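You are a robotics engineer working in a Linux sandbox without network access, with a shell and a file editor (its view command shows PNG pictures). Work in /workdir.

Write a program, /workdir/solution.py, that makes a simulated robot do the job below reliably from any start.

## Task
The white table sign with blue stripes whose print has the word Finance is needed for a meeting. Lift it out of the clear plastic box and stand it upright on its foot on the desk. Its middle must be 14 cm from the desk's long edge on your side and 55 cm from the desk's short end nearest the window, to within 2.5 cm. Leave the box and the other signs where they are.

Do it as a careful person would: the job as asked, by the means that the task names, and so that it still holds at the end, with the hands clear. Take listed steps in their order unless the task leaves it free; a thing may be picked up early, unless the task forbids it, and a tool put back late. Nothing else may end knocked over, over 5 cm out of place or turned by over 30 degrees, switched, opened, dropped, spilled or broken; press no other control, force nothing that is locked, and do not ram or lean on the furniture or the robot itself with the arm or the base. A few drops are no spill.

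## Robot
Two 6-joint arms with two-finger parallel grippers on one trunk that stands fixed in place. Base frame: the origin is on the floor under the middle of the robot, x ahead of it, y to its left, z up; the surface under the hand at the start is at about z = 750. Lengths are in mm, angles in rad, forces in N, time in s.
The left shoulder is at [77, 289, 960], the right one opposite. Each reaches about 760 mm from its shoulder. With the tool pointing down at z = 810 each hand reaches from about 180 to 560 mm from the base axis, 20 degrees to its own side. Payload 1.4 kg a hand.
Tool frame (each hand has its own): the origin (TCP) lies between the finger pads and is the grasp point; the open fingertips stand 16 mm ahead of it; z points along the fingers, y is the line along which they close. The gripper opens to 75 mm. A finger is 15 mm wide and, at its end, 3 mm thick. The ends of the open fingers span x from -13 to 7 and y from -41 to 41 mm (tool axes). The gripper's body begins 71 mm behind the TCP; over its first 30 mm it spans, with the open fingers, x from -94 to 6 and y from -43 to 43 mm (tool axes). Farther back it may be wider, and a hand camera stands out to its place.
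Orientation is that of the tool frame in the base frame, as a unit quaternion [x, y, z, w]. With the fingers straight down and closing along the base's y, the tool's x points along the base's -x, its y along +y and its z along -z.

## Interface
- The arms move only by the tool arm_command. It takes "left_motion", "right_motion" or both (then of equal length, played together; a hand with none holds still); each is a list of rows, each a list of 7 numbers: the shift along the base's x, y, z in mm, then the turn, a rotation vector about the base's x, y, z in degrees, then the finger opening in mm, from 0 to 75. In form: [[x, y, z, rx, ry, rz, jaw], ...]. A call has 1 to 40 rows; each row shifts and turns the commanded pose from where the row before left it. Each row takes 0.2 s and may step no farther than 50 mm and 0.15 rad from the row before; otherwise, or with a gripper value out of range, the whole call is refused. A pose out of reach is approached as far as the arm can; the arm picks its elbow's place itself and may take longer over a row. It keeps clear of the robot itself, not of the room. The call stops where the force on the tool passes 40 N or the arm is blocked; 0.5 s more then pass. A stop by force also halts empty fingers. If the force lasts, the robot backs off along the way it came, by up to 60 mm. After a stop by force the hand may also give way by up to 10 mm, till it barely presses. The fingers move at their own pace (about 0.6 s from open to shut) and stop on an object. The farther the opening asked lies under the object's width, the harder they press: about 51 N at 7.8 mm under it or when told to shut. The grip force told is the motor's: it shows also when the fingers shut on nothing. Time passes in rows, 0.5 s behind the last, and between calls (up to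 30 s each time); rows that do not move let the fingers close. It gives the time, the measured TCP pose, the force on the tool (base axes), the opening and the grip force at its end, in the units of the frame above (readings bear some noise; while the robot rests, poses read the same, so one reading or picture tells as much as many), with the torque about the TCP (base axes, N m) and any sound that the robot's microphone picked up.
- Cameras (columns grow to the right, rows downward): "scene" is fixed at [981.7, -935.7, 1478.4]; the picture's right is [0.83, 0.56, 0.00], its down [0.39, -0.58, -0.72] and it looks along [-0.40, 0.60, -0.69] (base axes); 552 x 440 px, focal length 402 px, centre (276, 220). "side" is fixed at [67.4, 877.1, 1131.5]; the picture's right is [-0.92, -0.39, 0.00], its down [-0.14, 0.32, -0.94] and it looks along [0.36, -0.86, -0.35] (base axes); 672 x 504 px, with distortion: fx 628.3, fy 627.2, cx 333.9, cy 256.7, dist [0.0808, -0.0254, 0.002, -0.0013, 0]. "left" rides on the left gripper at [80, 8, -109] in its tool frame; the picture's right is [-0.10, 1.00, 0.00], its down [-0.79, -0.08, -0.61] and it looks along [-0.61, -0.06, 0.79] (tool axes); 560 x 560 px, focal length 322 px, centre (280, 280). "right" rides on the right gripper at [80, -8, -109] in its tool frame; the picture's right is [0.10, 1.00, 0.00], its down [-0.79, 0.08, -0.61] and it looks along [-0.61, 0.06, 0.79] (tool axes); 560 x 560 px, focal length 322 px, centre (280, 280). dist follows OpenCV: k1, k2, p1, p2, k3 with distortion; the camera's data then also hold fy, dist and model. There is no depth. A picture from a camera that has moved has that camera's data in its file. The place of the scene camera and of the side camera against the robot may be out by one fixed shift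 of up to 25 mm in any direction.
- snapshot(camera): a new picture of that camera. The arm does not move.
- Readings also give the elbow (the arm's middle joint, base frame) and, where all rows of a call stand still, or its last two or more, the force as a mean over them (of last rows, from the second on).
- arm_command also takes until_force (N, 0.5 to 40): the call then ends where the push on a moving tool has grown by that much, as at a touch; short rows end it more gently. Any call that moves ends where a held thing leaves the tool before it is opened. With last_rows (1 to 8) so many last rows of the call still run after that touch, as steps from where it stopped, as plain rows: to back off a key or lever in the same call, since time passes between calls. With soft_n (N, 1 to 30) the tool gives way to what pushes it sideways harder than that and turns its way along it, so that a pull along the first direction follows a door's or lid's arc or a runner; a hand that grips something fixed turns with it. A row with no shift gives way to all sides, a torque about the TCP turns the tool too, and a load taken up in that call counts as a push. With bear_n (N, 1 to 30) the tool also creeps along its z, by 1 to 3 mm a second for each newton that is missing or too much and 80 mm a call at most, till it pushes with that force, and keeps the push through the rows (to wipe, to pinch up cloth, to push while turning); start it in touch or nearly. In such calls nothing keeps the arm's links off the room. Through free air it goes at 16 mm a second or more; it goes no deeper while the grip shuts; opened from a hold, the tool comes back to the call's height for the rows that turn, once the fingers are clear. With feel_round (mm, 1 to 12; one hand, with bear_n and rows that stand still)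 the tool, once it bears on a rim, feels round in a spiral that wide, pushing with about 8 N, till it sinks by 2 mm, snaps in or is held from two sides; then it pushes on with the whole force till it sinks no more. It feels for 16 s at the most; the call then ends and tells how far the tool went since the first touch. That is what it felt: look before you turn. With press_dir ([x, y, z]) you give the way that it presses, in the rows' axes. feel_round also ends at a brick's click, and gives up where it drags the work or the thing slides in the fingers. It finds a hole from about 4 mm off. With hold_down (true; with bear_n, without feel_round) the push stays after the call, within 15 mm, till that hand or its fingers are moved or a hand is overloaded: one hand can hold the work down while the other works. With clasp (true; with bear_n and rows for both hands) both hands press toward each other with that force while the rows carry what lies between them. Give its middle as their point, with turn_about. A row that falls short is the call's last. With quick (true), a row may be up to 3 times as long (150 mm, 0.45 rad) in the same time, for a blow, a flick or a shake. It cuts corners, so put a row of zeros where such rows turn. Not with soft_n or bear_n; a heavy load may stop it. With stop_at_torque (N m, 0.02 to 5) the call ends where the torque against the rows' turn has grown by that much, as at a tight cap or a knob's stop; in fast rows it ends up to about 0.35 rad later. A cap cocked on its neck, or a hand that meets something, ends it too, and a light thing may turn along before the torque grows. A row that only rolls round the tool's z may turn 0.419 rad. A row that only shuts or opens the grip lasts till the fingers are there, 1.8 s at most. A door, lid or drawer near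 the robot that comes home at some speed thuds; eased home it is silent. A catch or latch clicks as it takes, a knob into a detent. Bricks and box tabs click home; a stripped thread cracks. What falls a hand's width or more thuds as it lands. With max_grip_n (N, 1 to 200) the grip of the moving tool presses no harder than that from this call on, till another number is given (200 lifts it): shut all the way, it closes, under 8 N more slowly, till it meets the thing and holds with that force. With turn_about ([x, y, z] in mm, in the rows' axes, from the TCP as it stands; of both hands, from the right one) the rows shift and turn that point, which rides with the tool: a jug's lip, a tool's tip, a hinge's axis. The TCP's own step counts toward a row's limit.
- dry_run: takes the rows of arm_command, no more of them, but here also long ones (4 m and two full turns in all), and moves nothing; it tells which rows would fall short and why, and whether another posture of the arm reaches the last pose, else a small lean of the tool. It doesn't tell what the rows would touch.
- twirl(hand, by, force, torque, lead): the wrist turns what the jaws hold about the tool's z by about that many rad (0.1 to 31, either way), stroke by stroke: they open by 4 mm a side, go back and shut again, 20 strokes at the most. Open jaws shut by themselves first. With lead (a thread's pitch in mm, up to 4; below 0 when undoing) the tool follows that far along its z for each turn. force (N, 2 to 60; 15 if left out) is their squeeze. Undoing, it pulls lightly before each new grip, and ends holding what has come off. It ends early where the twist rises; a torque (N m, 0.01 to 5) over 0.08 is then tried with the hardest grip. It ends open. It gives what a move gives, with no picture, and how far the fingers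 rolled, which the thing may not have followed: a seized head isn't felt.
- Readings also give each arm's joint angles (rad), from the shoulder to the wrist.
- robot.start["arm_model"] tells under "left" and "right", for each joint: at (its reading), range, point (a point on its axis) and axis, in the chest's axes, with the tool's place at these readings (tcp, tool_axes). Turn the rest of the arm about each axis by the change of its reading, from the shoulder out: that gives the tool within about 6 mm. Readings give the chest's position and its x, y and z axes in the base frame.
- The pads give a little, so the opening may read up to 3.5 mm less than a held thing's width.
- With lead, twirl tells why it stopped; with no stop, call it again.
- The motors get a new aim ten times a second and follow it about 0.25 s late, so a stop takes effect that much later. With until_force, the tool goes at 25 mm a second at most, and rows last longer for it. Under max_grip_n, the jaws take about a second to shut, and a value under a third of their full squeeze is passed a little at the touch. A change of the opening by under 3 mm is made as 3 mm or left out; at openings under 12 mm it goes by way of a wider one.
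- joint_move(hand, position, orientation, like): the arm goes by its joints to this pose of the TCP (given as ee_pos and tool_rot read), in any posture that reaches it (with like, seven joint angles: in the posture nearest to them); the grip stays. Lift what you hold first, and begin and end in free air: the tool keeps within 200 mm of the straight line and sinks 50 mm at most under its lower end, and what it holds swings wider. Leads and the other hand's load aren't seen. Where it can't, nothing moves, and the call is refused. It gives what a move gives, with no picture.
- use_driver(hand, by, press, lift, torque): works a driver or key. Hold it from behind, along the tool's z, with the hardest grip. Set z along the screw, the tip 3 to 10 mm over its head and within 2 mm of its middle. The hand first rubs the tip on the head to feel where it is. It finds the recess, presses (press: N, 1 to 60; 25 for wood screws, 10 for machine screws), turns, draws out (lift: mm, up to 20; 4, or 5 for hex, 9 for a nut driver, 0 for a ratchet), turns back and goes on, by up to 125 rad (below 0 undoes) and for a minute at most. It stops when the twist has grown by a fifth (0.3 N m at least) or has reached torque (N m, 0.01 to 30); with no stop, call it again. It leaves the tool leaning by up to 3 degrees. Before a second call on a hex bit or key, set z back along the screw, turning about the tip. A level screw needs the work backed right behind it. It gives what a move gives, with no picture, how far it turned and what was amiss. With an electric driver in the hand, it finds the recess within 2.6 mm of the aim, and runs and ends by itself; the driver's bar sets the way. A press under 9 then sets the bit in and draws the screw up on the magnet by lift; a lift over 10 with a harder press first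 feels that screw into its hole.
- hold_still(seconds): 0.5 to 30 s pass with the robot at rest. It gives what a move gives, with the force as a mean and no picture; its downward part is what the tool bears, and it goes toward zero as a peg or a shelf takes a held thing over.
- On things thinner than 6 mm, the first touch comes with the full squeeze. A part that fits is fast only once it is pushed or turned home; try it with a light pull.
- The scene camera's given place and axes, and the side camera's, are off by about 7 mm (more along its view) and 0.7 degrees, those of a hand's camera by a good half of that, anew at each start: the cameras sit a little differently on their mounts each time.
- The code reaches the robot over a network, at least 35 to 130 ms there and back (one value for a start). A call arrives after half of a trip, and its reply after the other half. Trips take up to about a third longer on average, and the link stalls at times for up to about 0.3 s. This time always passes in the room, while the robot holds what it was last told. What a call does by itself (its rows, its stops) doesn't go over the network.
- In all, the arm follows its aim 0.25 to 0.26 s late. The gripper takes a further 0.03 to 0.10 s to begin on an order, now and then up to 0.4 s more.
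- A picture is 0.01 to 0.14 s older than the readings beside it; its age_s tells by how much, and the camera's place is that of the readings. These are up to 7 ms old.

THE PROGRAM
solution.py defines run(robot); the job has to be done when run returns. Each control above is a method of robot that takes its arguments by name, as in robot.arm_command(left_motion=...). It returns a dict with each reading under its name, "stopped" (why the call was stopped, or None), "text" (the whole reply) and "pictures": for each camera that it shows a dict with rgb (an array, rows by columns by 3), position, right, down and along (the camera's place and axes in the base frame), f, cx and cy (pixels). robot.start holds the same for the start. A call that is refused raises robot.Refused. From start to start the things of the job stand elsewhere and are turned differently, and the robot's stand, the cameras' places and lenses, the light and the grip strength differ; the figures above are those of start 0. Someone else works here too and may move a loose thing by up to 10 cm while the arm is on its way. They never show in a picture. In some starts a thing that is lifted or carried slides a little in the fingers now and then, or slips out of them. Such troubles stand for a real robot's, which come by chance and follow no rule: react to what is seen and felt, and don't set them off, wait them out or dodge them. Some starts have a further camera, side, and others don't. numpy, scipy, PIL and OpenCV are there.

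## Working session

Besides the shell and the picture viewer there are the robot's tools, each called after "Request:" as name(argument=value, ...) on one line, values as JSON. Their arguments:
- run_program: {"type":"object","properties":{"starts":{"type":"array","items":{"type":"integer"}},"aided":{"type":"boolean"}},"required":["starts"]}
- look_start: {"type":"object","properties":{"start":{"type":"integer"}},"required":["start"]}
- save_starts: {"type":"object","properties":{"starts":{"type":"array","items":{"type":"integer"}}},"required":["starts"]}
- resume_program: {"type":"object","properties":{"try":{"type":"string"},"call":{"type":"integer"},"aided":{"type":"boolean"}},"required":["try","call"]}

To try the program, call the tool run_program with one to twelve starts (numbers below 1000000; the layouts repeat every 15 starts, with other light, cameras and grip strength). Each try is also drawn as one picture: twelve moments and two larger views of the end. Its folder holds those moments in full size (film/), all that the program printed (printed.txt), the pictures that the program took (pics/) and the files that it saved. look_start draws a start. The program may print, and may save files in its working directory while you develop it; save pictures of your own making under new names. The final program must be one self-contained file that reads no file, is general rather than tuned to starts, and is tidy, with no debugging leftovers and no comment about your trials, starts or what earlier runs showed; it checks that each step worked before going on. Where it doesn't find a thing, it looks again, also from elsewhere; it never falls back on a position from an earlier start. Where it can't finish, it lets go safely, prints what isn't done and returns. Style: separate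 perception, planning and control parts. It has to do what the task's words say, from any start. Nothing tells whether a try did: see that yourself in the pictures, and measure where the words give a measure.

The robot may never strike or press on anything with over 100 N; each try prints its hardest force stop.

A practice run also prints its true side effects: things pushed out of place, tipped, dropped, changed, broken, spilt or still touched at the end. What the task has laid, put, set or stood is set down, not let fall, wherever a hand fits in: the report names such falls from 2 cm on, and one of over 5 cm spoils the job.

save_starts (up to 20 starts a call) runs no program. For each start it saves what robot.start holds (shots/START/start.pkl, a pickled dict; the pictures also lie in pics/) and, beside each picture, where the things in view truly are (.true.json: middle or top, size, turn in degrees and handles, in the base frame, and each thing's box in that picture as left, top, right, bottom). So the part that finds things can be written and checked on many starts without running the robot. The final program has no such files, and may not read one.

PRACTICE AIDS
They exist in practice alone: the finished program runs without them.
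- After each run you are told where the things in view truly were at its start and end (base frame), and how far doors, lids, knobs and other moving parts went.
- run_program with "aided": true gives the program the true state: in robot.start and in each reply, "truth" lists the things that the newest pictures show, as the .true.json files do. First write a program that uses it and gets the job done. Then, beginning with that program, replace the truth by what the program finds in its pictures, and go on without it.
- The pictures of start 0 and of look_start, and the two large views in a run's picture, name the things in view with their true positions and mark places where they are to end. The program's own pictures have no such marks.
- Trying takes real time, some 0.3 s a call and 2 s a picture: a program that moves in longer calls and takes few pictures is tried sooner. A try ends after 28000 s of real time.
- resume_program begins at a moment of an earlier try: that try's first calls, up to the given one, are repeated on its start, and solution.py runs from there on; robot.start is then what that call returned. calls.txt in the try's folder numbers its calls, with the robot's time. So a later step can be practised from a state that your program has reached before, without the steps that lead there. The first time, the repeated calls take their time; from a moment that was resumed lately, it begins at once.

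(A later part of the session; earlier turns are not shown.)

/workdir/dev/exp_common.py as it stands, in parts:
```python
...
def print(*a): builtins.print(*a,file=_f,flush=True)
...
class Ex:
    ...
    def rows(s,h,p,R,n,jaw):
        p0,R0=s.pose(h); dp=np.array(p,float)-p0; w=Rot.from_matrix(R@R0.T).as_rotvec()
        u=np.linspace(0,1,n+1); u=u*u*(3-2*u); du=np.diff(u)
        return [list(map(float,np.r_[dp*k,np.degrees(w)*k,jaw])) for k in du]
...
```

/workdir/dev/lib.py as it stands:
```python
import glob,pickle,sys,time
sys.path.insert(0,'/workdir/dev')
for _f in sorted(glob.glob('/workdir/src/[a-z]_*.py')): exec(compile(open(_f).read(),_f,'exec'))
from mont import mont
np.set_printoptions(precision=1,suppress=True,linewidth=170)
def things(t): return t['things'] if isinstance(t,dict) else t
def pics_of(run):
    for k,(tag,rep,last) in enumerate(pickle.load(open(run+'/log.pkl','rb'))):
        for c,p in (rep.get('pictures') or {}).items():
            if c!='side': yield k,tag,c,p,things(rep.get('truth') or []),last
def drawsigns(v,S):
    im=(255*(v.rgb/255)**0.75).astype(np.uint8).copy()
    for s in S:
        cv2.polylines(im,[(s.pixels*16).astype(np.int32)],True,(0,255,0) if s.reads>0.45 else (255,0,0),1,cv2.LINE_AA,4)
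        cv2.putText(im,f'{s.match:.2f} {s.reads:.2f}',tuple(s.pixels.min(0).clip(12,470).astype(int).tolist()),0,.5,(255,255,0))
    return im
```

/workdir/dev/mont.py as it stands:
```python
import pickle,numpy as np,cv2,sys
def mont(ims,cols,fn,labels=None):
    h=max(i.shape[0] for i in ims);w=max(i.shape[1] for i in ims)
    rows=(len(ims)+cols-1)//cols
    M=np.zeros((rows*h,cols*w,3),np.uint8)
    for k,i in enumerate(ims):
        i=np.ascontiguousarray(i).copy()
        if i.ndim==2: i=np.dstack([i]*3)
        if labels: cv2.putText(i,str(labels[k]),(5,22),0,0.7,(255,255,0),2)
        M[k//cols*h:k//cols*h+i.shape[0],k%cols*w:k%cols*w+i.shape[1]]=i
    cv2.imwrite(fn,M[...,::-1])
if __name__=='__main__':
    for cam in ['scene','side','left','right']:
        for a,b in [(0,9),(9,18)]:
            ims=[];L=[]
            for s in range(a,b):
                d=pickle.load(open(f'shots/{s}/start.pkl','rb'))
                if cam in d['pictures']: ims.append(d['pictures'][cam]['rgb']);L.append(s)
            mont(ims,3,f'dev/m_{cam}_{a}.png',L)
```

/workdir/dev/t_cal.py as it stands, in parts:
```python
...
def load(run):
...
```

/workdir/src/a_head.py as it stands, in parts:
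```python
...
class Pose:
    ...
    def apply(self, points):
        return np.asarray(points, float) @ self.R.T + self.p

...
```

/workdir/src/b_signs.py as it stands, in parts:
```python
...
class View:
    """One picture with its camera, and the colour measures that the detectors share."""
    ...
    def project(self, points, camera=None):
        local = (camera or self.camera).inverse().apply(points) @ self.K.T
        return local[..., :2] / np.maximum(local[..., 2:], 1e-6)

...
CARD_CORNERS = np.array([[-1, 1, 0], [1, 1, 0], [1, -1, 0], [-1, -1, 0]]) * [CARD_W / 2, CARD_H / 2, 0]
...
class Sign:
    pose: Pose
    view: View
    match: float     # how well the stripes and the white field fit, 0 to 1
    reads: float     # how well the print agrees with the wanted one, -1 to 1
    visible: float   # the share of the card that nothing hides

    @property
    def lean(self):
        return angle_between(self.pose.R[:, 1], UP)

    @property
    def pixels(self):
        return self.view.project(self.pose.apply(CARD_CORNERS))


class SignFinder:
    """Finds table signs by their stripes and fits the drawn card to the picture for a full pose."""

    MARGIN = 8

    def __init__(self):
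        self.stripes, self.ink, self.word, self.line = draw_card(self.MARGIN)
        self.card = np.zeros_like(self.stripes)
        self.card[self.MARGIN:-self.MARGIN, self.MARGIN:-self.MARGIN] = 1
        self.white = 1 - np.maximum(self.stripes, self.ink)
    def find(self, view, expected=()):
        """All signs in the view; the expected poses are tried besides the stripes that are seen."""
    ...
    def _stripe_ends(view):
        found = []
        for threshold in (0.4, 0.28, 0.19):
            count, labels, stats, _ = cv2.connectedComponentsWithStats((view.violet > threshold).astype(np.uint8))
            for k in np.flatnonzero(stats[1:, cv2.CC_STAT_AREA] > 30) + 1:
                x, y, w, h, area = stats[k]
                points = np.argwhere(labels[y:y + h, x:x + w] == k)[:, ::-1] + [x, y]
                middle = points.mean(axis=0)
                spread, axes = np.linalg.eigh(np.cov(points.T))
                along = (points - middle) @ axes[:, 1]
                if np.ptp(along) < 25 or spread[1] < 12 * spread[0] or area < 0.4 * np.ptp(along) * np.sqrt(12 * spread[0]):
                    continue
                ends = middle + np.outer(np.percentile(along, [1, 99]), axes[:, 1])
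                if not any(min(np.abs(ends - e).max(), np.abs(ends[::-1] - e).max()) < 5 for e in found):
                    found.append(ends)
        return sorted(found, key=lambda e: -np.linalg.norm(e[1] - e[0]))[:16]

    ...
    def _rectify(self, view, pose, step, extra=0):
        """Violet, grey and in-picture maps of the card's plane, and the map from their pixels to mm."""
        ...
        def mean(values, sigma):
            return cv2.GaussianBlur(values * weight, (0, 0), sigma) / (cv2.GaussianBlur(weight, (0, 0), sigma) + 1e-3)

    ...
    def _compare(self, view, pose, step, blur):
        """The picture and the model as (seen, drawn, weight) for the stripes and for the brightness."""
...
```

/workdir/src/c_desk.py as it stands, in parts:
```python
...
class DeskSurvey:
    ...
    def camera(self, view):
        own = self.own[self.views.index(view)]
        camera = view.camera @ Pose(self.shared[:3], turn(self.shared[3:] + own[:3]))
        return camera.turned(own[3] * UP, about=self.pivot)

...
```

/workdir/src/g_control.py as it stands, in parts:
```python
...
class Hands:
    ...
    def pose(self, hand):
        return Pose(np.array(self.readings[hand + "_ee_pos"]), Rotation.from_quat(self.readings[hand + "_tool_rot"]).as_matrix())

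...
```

View /workdir/dev/v.png

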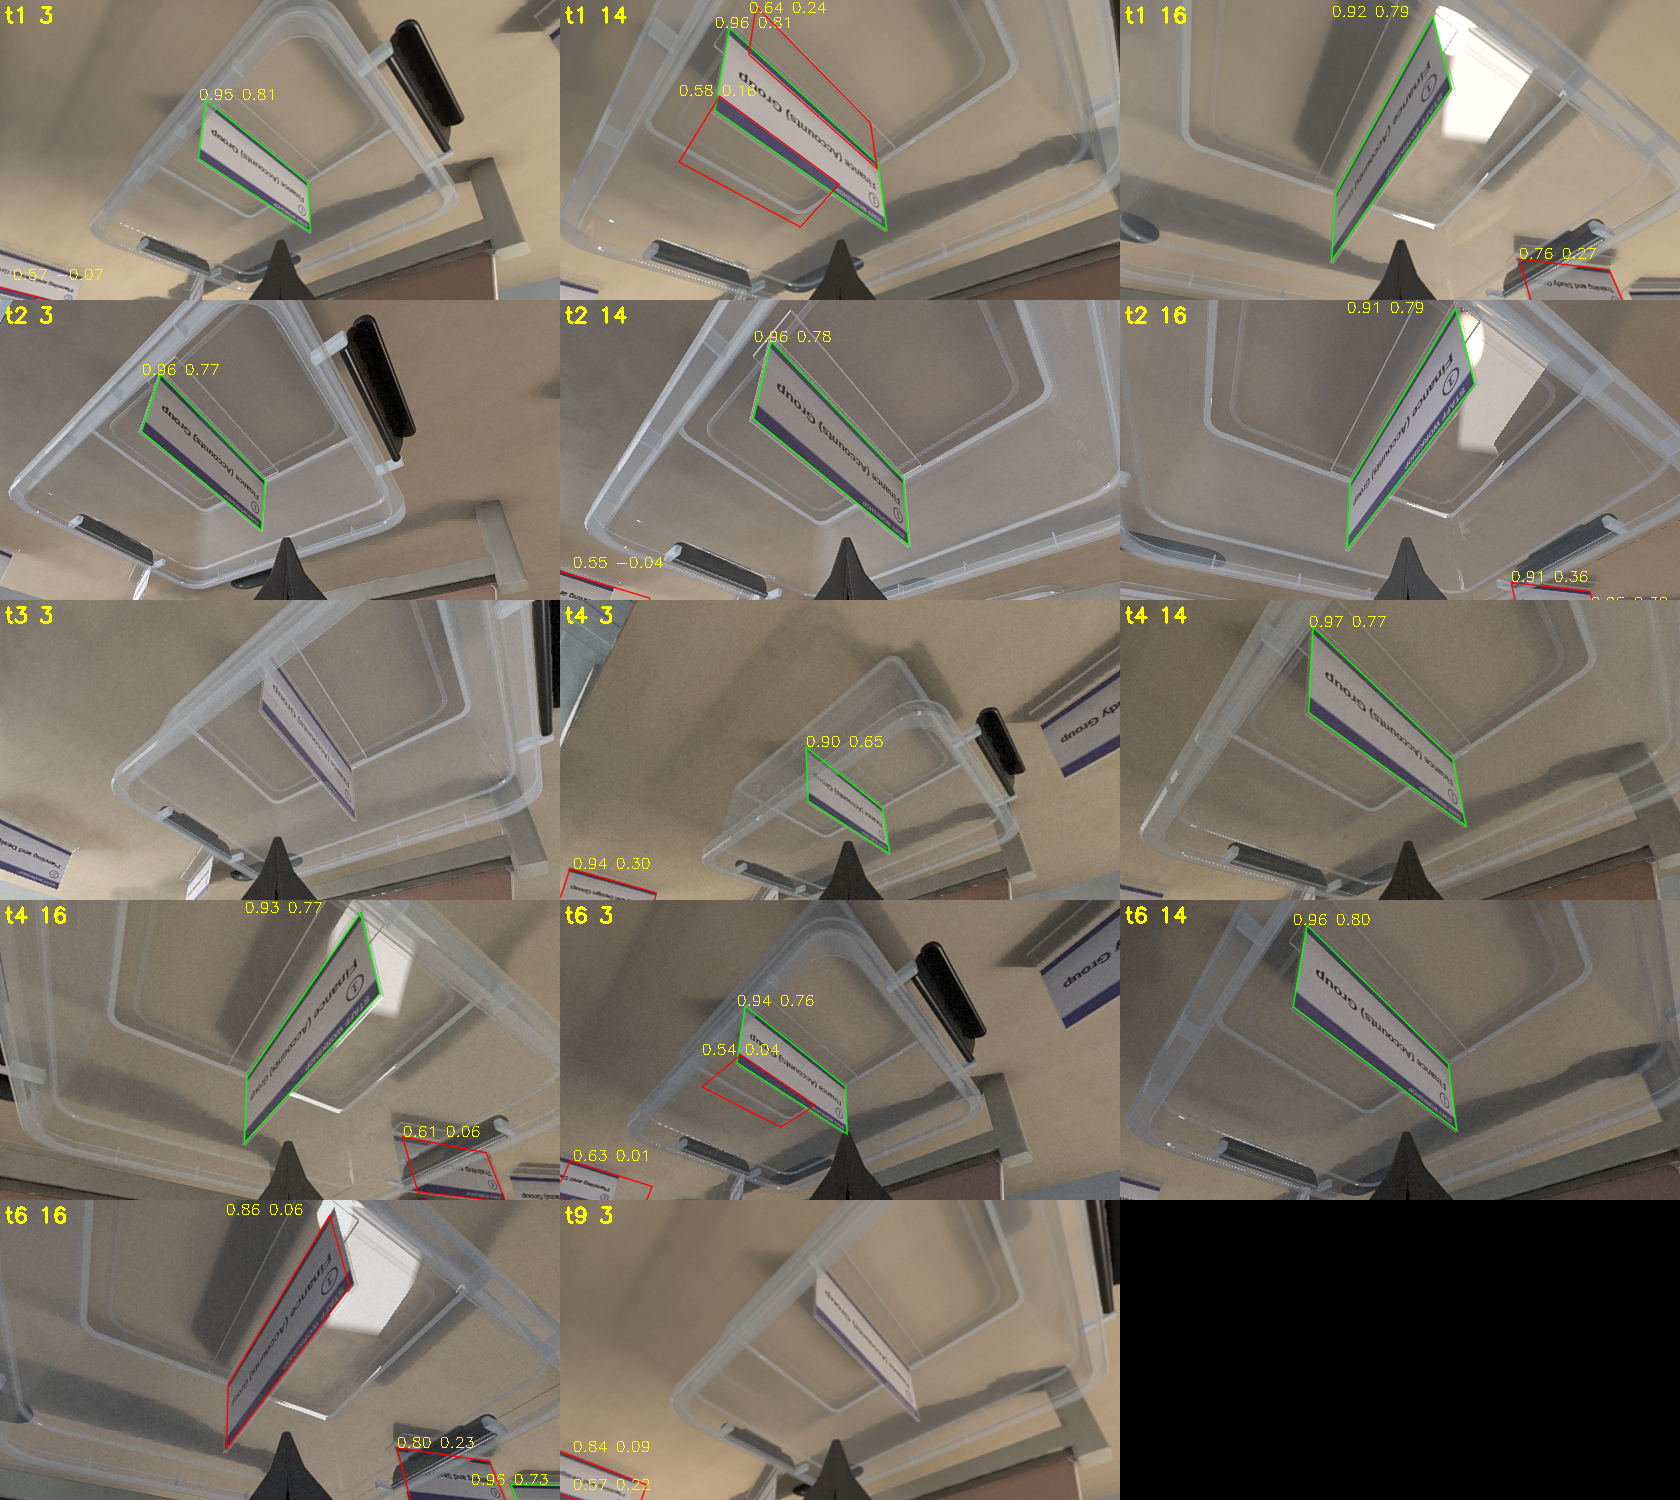

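```bash
cd /workdir/dev && cat > t_v.py <<'E'
from lib import *
ims=[]
for run,kk in [('009_start3',3),('009_start9',3),('009_start2',6),('009_start9',10),('008_start0',14),('008_start0',12)]:
    for k,tag,c,p,T,last in pics_of('../runs/'+run):
        if k!=kk: continue
        v=View(p);top=cv2.morphologyEx(v.violet,cv2.MORPH_TOPHAT,cv2.getStructuringElement(cv2.MORPH_ELLIPSE,(21,21)))
        ims.append(np.vstack([cv2.applyColorMap(np.clip(m[:260]*scale,0,255).astype(np.uint8),cv2.COLORMAP_JET)[...,::-1] for m,scale in((v.violet+.1,500),(top,700))]))
        print(run,k,len(SignFinder._stripe_ends(v)),np.median(v.violet[:200]).round(2))
mont([cv2.resize(i,None,fx=.8,fy=.8) for i in ims],3,'v.png',['']*6)
E
python3 t_v.py
```

```text
009_start3 3 2 -0.05
009_start9 3 1 -0.09
009_start2 6 2 -0.06
009_start9 10 1 -0.12
008_start0 14 0 -0.08
008_start0 12 0 -0.03
```

View /workdir/dev/v.png

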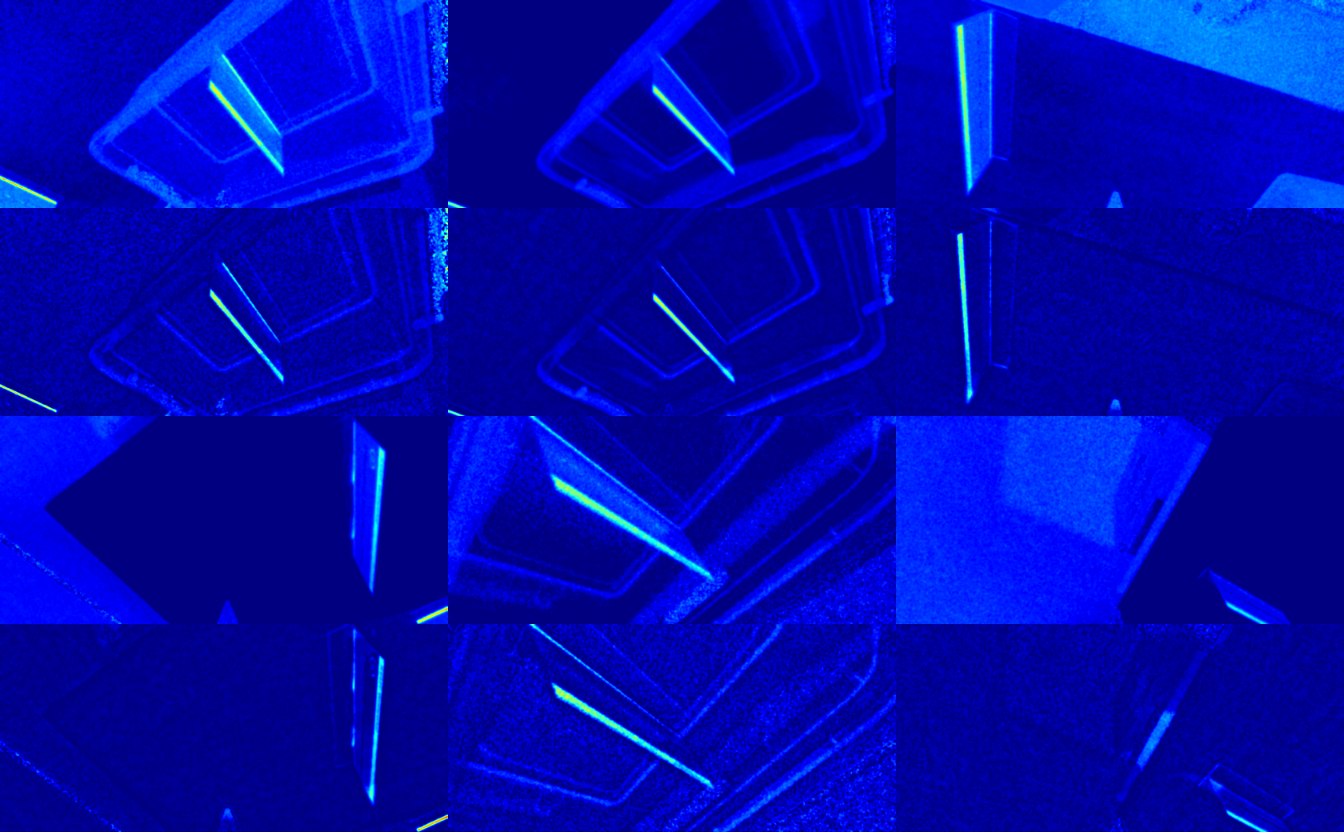

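```bash
cd /workdir && python3 - <<'E'
s=open('src/b_signs.py').read()
s=s.replace("for threshold in (0.4, 0.28, 0.19):","for threshold in (0.4, 0.28, 0.19, 0.13, 0.08):")
s=s.replace('''    @property
    def pixels(self):
        return self.view.project(self.pose.apply(CARD_CORNERS))
''','''    @property
    def pixels(self):
        return self.view.project(self.pose.apply(CARD_CORNERS))

    @property
    def area(self):
        return cv2.contourArea(self.pixels.astype(np.float32))
''')
open('src/b_signs.py','w').write(s)
E
cat > dev/t_reg.py <<'E'
from lib import *
F=SignFinder();rows=[]
for run in sys.argv[1:]:
  P=list(pics_of(run));T0=things(pickle.load(open(run+'/log.pkl','rb'))[0][1]['truth'])
  box=np.array([t for t in T0 if 'storage' in t['name']][0]['centre'])
  for k,tag,c,p,T,last in P:
    if c=='scene' or tag=='start': continue
    v=View(p);t=time.time();S=F.find(v);t=time.time()-t
    others=[box+[192,-451,-18],box+[-123,-643,-18]]+[np.array(x['centre']) for x in T0 if x['name']=='table sign' and x['centre'][1]>550]
    fin=[x for x in T if x['name']=='table sign' and min(np.linalg.norm(o-x['centre']) for o in others)>10 and x['centre'][1]<550]
    for s in S:
        d=np.linalg.norm(s.pose.p-v.camera.p)
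        if fin and np.linalg.norm(s.pose.p-fin[0]['centre'])<25+.12*d and abs(np.degrees(s.lean)-fin[0]['tilt'])<20: kind='fin'
        elif s.lean<.3 and (min(np.linalg.norm(s.pose.p-o) for o in others)<25+.12*d or s.pose.p[1]>550): kind='oth'
        else: kind='false'
        rows.append((kind,s.match,s.reads,s.visible,s.area,np.degrees(s.lean),f'{run[-10:]}:{k}',t))
for kind in('fin','oth','false'):
    R=[r for r in rows if r[0]==kind];print(kind,len(R),'match>.76:',sum(r[1]>.76 for r in R),'maxtime',max(r[7] for r in R))
    sel={'fin':lambda r:r[1]<.8 or r[2]<.55,'oth':lambda r:r[2]>.38,'false':lambda r:r[1]>.72}[kind]
    print('  ',*[f'[{r[6]} m{r[1]:.2f} r{r[2]:.2f} v{r[3]:.1f} a{r[4]:.0f} l{r[5]:.0f}]' for r in R if sel(r)])
E
cd dev && python3 t_reg.py ../runs/00[34589]*
```

```text
fin 101 match>.76: 91 maxtime 0.8259727954864502
   [003_start0:3 m0.88 r0.54 v0.9 a3987 l2] [003_start0:4 m0.86 r0.54 v1.0 a3625 l5] [003_start0:23 m0.69 r0.05 v0.9 a3367 l7] [003_start0:32 m0.91 r-0.00 v0.9 a4953 l5] [003_start4:3 m0.90 r0.44 v1.0 a2916 l3] [003_start4:4 m0.90 r0.16 v1.0 a2564 l7] [003_start4:23 m0.84 r0.09 v0.9 a1784 l11] [004_start1:29 m0.77 r0.49 v0.9 a6122 l5] [004_start1:45 m0.77 r0.49 v0.9 a6040 l5] [004_start1:48 m0.80 r0.74 v0.9 a13663 l4] [004_start1:82 m0.61 r0.03 v0.9 a8973 l7] [004_start2:4 m0.72 r-0.03 v0.8 a4629 l4] [004_start2:20 m0.74 r0.12 v0.7 a38347 l101] [004_start2:22 m0.75 r0.06 v0.7 a41027 l100] [004_start4:4 m0.92 r0.16 v1.0 a2583 l8] [004_start4:29 m0.80 r0.14 v0.9 a5869 l10] [004_start6:29 m0.76 r0.36 v0.9 a6276 l4] [004_start6:45 m0.79 r0.45 v0.9 a6422 l2] [004_start6:48 m0.77 r0.12 v0.9 a14977 l3] [005_start1:31 m0.93 r0.29 v0.8 a7184 l10] [005_start2:4 m0.72 r-0.03 v0.8 a4629 l4] [008_start0:4 m0.86 r-0.06 v1.0 a2439 l2] [008_start0:6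 m0.65 r-0.09 v0.9 a3208 l6] [008_start0:16 m0.73 r0.63 v1.0 a7980 l1] [009_start1:6 m0.83 r-0.02 v0.9 a4430 l8] [009_start2:6 m0.89 r-0.05 v0.9 a4608 l12] [009_start3:4 m0.74 r-0.09 v0.9 a3300 l7] [009_start4:6 m0.82 r-0.09 v1.0 a3315 l6] [009_start6:6 m0.86 r0.11 v1.0 a4274 l11] [009_start6:16 m0.86 r0.11 v1.0 a9344 l3]
oth 175 match>.76: 155 maxtime 0.8259727954864502
   [003_start0:36 m0.95 r0.50 v0.9 a3950 l2] [003_start0:41 m0.96 r0.43 v0.8 a6941 l4] [003_start2:23 m0.96 r0.46 v0.7 a8155 l5] [003_start2:32 m0.96 r0.49 v0.7 a8157 l4] [003_start4:32 m0.66 r0.44 v1.0 a1013 l14] [004_start1:48 m0.76 r0.42 v1.0 a8504 l4] [004_start3:29 m0.94 r0.39 v1.0 a8242 l1] [004_start3:39 m0.94 r0.38 v1.0 a8240 l1] [004_start6:82 m0.93 r0.40 v1.0 a1171 l2] [005_start1:3 m0.94 r0.39 v0.8 a4060 l1] [005_start2:31 m0.94 r0.39 v1.0 a7745 l7] [005_start2:36 m0.94 r0.39 v1.0 a7745 l7] [005_start8:31 m0.94 r0.44 v0.9 a4631 l1] [005_start8:36 m0.94 r0.44 v0.9 a4638 l1] [008_start0:6 m0.92 r0.54 v1.0 a2281 l5] [008_start0:8 m0.94 r0.38 v1.0 a5602 l3] [008_start0:18 m0.93 r0.42 v1.0 a5485 l3] [009_start1:3 m0.94 r0.39 v0.7 a4052 l1] [009_start1:4 m0.94 r0.43 v1.0 a1555 l4] [009_start6:8 m0.62 r0.40 v1.0 a2684 l0] [009_start6:16 m0.96 r0.73 v0.4 a3890 l2]
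false 146 match>.76: 11 maxtime 0.8259727954864502
   [003_start0:35 m0.80 r-0.29 v0.6 a2607 l124] [003_start2:35 m0.77 r0.08 v0.8 a2818 l113] [003_start2:55 m0.75 r-0.11 v0.8 a1619 l106] [003_start4:39 m0.72 r0.17 v1.0 a1113 l96] [003_start4:51 m0.72 r0.20 v1.0 a1109 l96] [003_start4:54 m0.72 r-0.01 v1.0 a1104 l96] [004_start1:29 m0.77 r0.03 v0.5 a5062 l116] [004_start1:50 m0.74 r-0.09 v0.6 a4814 l105] [004_start2:3 m0.73 r-0.06 v1.0 a294 l1] [004_start4:30 m0.78 r-0.08 v0.7 a3234 l103] [004_start4:58 m0.78 r0.13 v0.4 a64309 l96] [004_start6:48 m0.76 r0.07 v0.4 a13511 l106] [004_start8:40 m0.80 r0.20 v0.8 a4105 l96] [005_start1:32 m0.82 r-0.09 v0.6 a3924 l104] [005_start2:3 m0.73 r-0.06 v1.0 a294 l1] [005_start8:4 m0.85 r-0.33 v0.5 a688 l108] [005_start8:32 m0.76 r0.09 v0.8 a4445 l107] [008_start0:8 m0.73 r0.12 v0.9 a6288 l112] [009_start1:10 m0.72 r-0.06 v0.9 a6100 l20] [009_start1:10 m0.77 r-0.01 v0.5 a5990 l120] [009_start2:4 m0.84 r0.02 v1.0 a3162 l23] [009_start2:6 m0.86 r-0.01 v0.4 a4953 l110] [009_start6:6 m0.74 r0.15 v0.7 a3663 l111] [009_start6:10 m0.72 r-0.01 v0.4 a6726 l118]
```

```bash
cd /workdir/dev && cat > t_one.py <<'E'
from lib import *
F=SignFinder();ims=[];Lb=[]
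for a in sys.argv[1:]:
    run,kk=a.split(':')
    for k,tag,c,p,T,last in pics_of('../runs/'+run):
        if k!=int(kk): continue
        v=View(p);S=[s for s in F.find(v) if s.match>.6]
        TT=[x for x in T if x['name']=='table sign' and x['centre'][0]<690 and (x['yaw']!=174)]
        S=sorted(S,key=lambda s:min(np.linalg.norm(s.pose.p-x['centre']) for x in TT))[:1]
        for s in S:
            vi,g,ins,grid=F._rectify(v,s.pose,1);layers,_,_=F._compare(v,s.pose,1,.8)
            im=drawsigns(v,[s]);x0,y0=np.clip(s.pixels.mean(0)-[128,85],0,[304,390]).astype(int)
            a1=np.dstack([g/g.max()*255]*3);a1[...,0]=np.clip(a1[...,0]+120*F.ink+60*F.stripes,0,255);a1[...,2]*=(.4+.6*layers[1][2])
            ims.append(np.vstack([cv2.resize(im[y0:y0+170,x0:x0+256],(384,255)),cv2.resize(a1.astype(np.uint8),(384,200))]));Lb.append(f'{a[4:]} {s.match:.2f} {s.reads:.2f}')
mont(ims,5,'v.png',Lb)
E
python3 t_one.py 003_start0:32 004_start4:29 005_start1:31 004_start6:48 009_start6:16 004_start1:82 004_start2:22 009_start2:6 003_start4:4 004_start1:29
```

```text
(no output)
```

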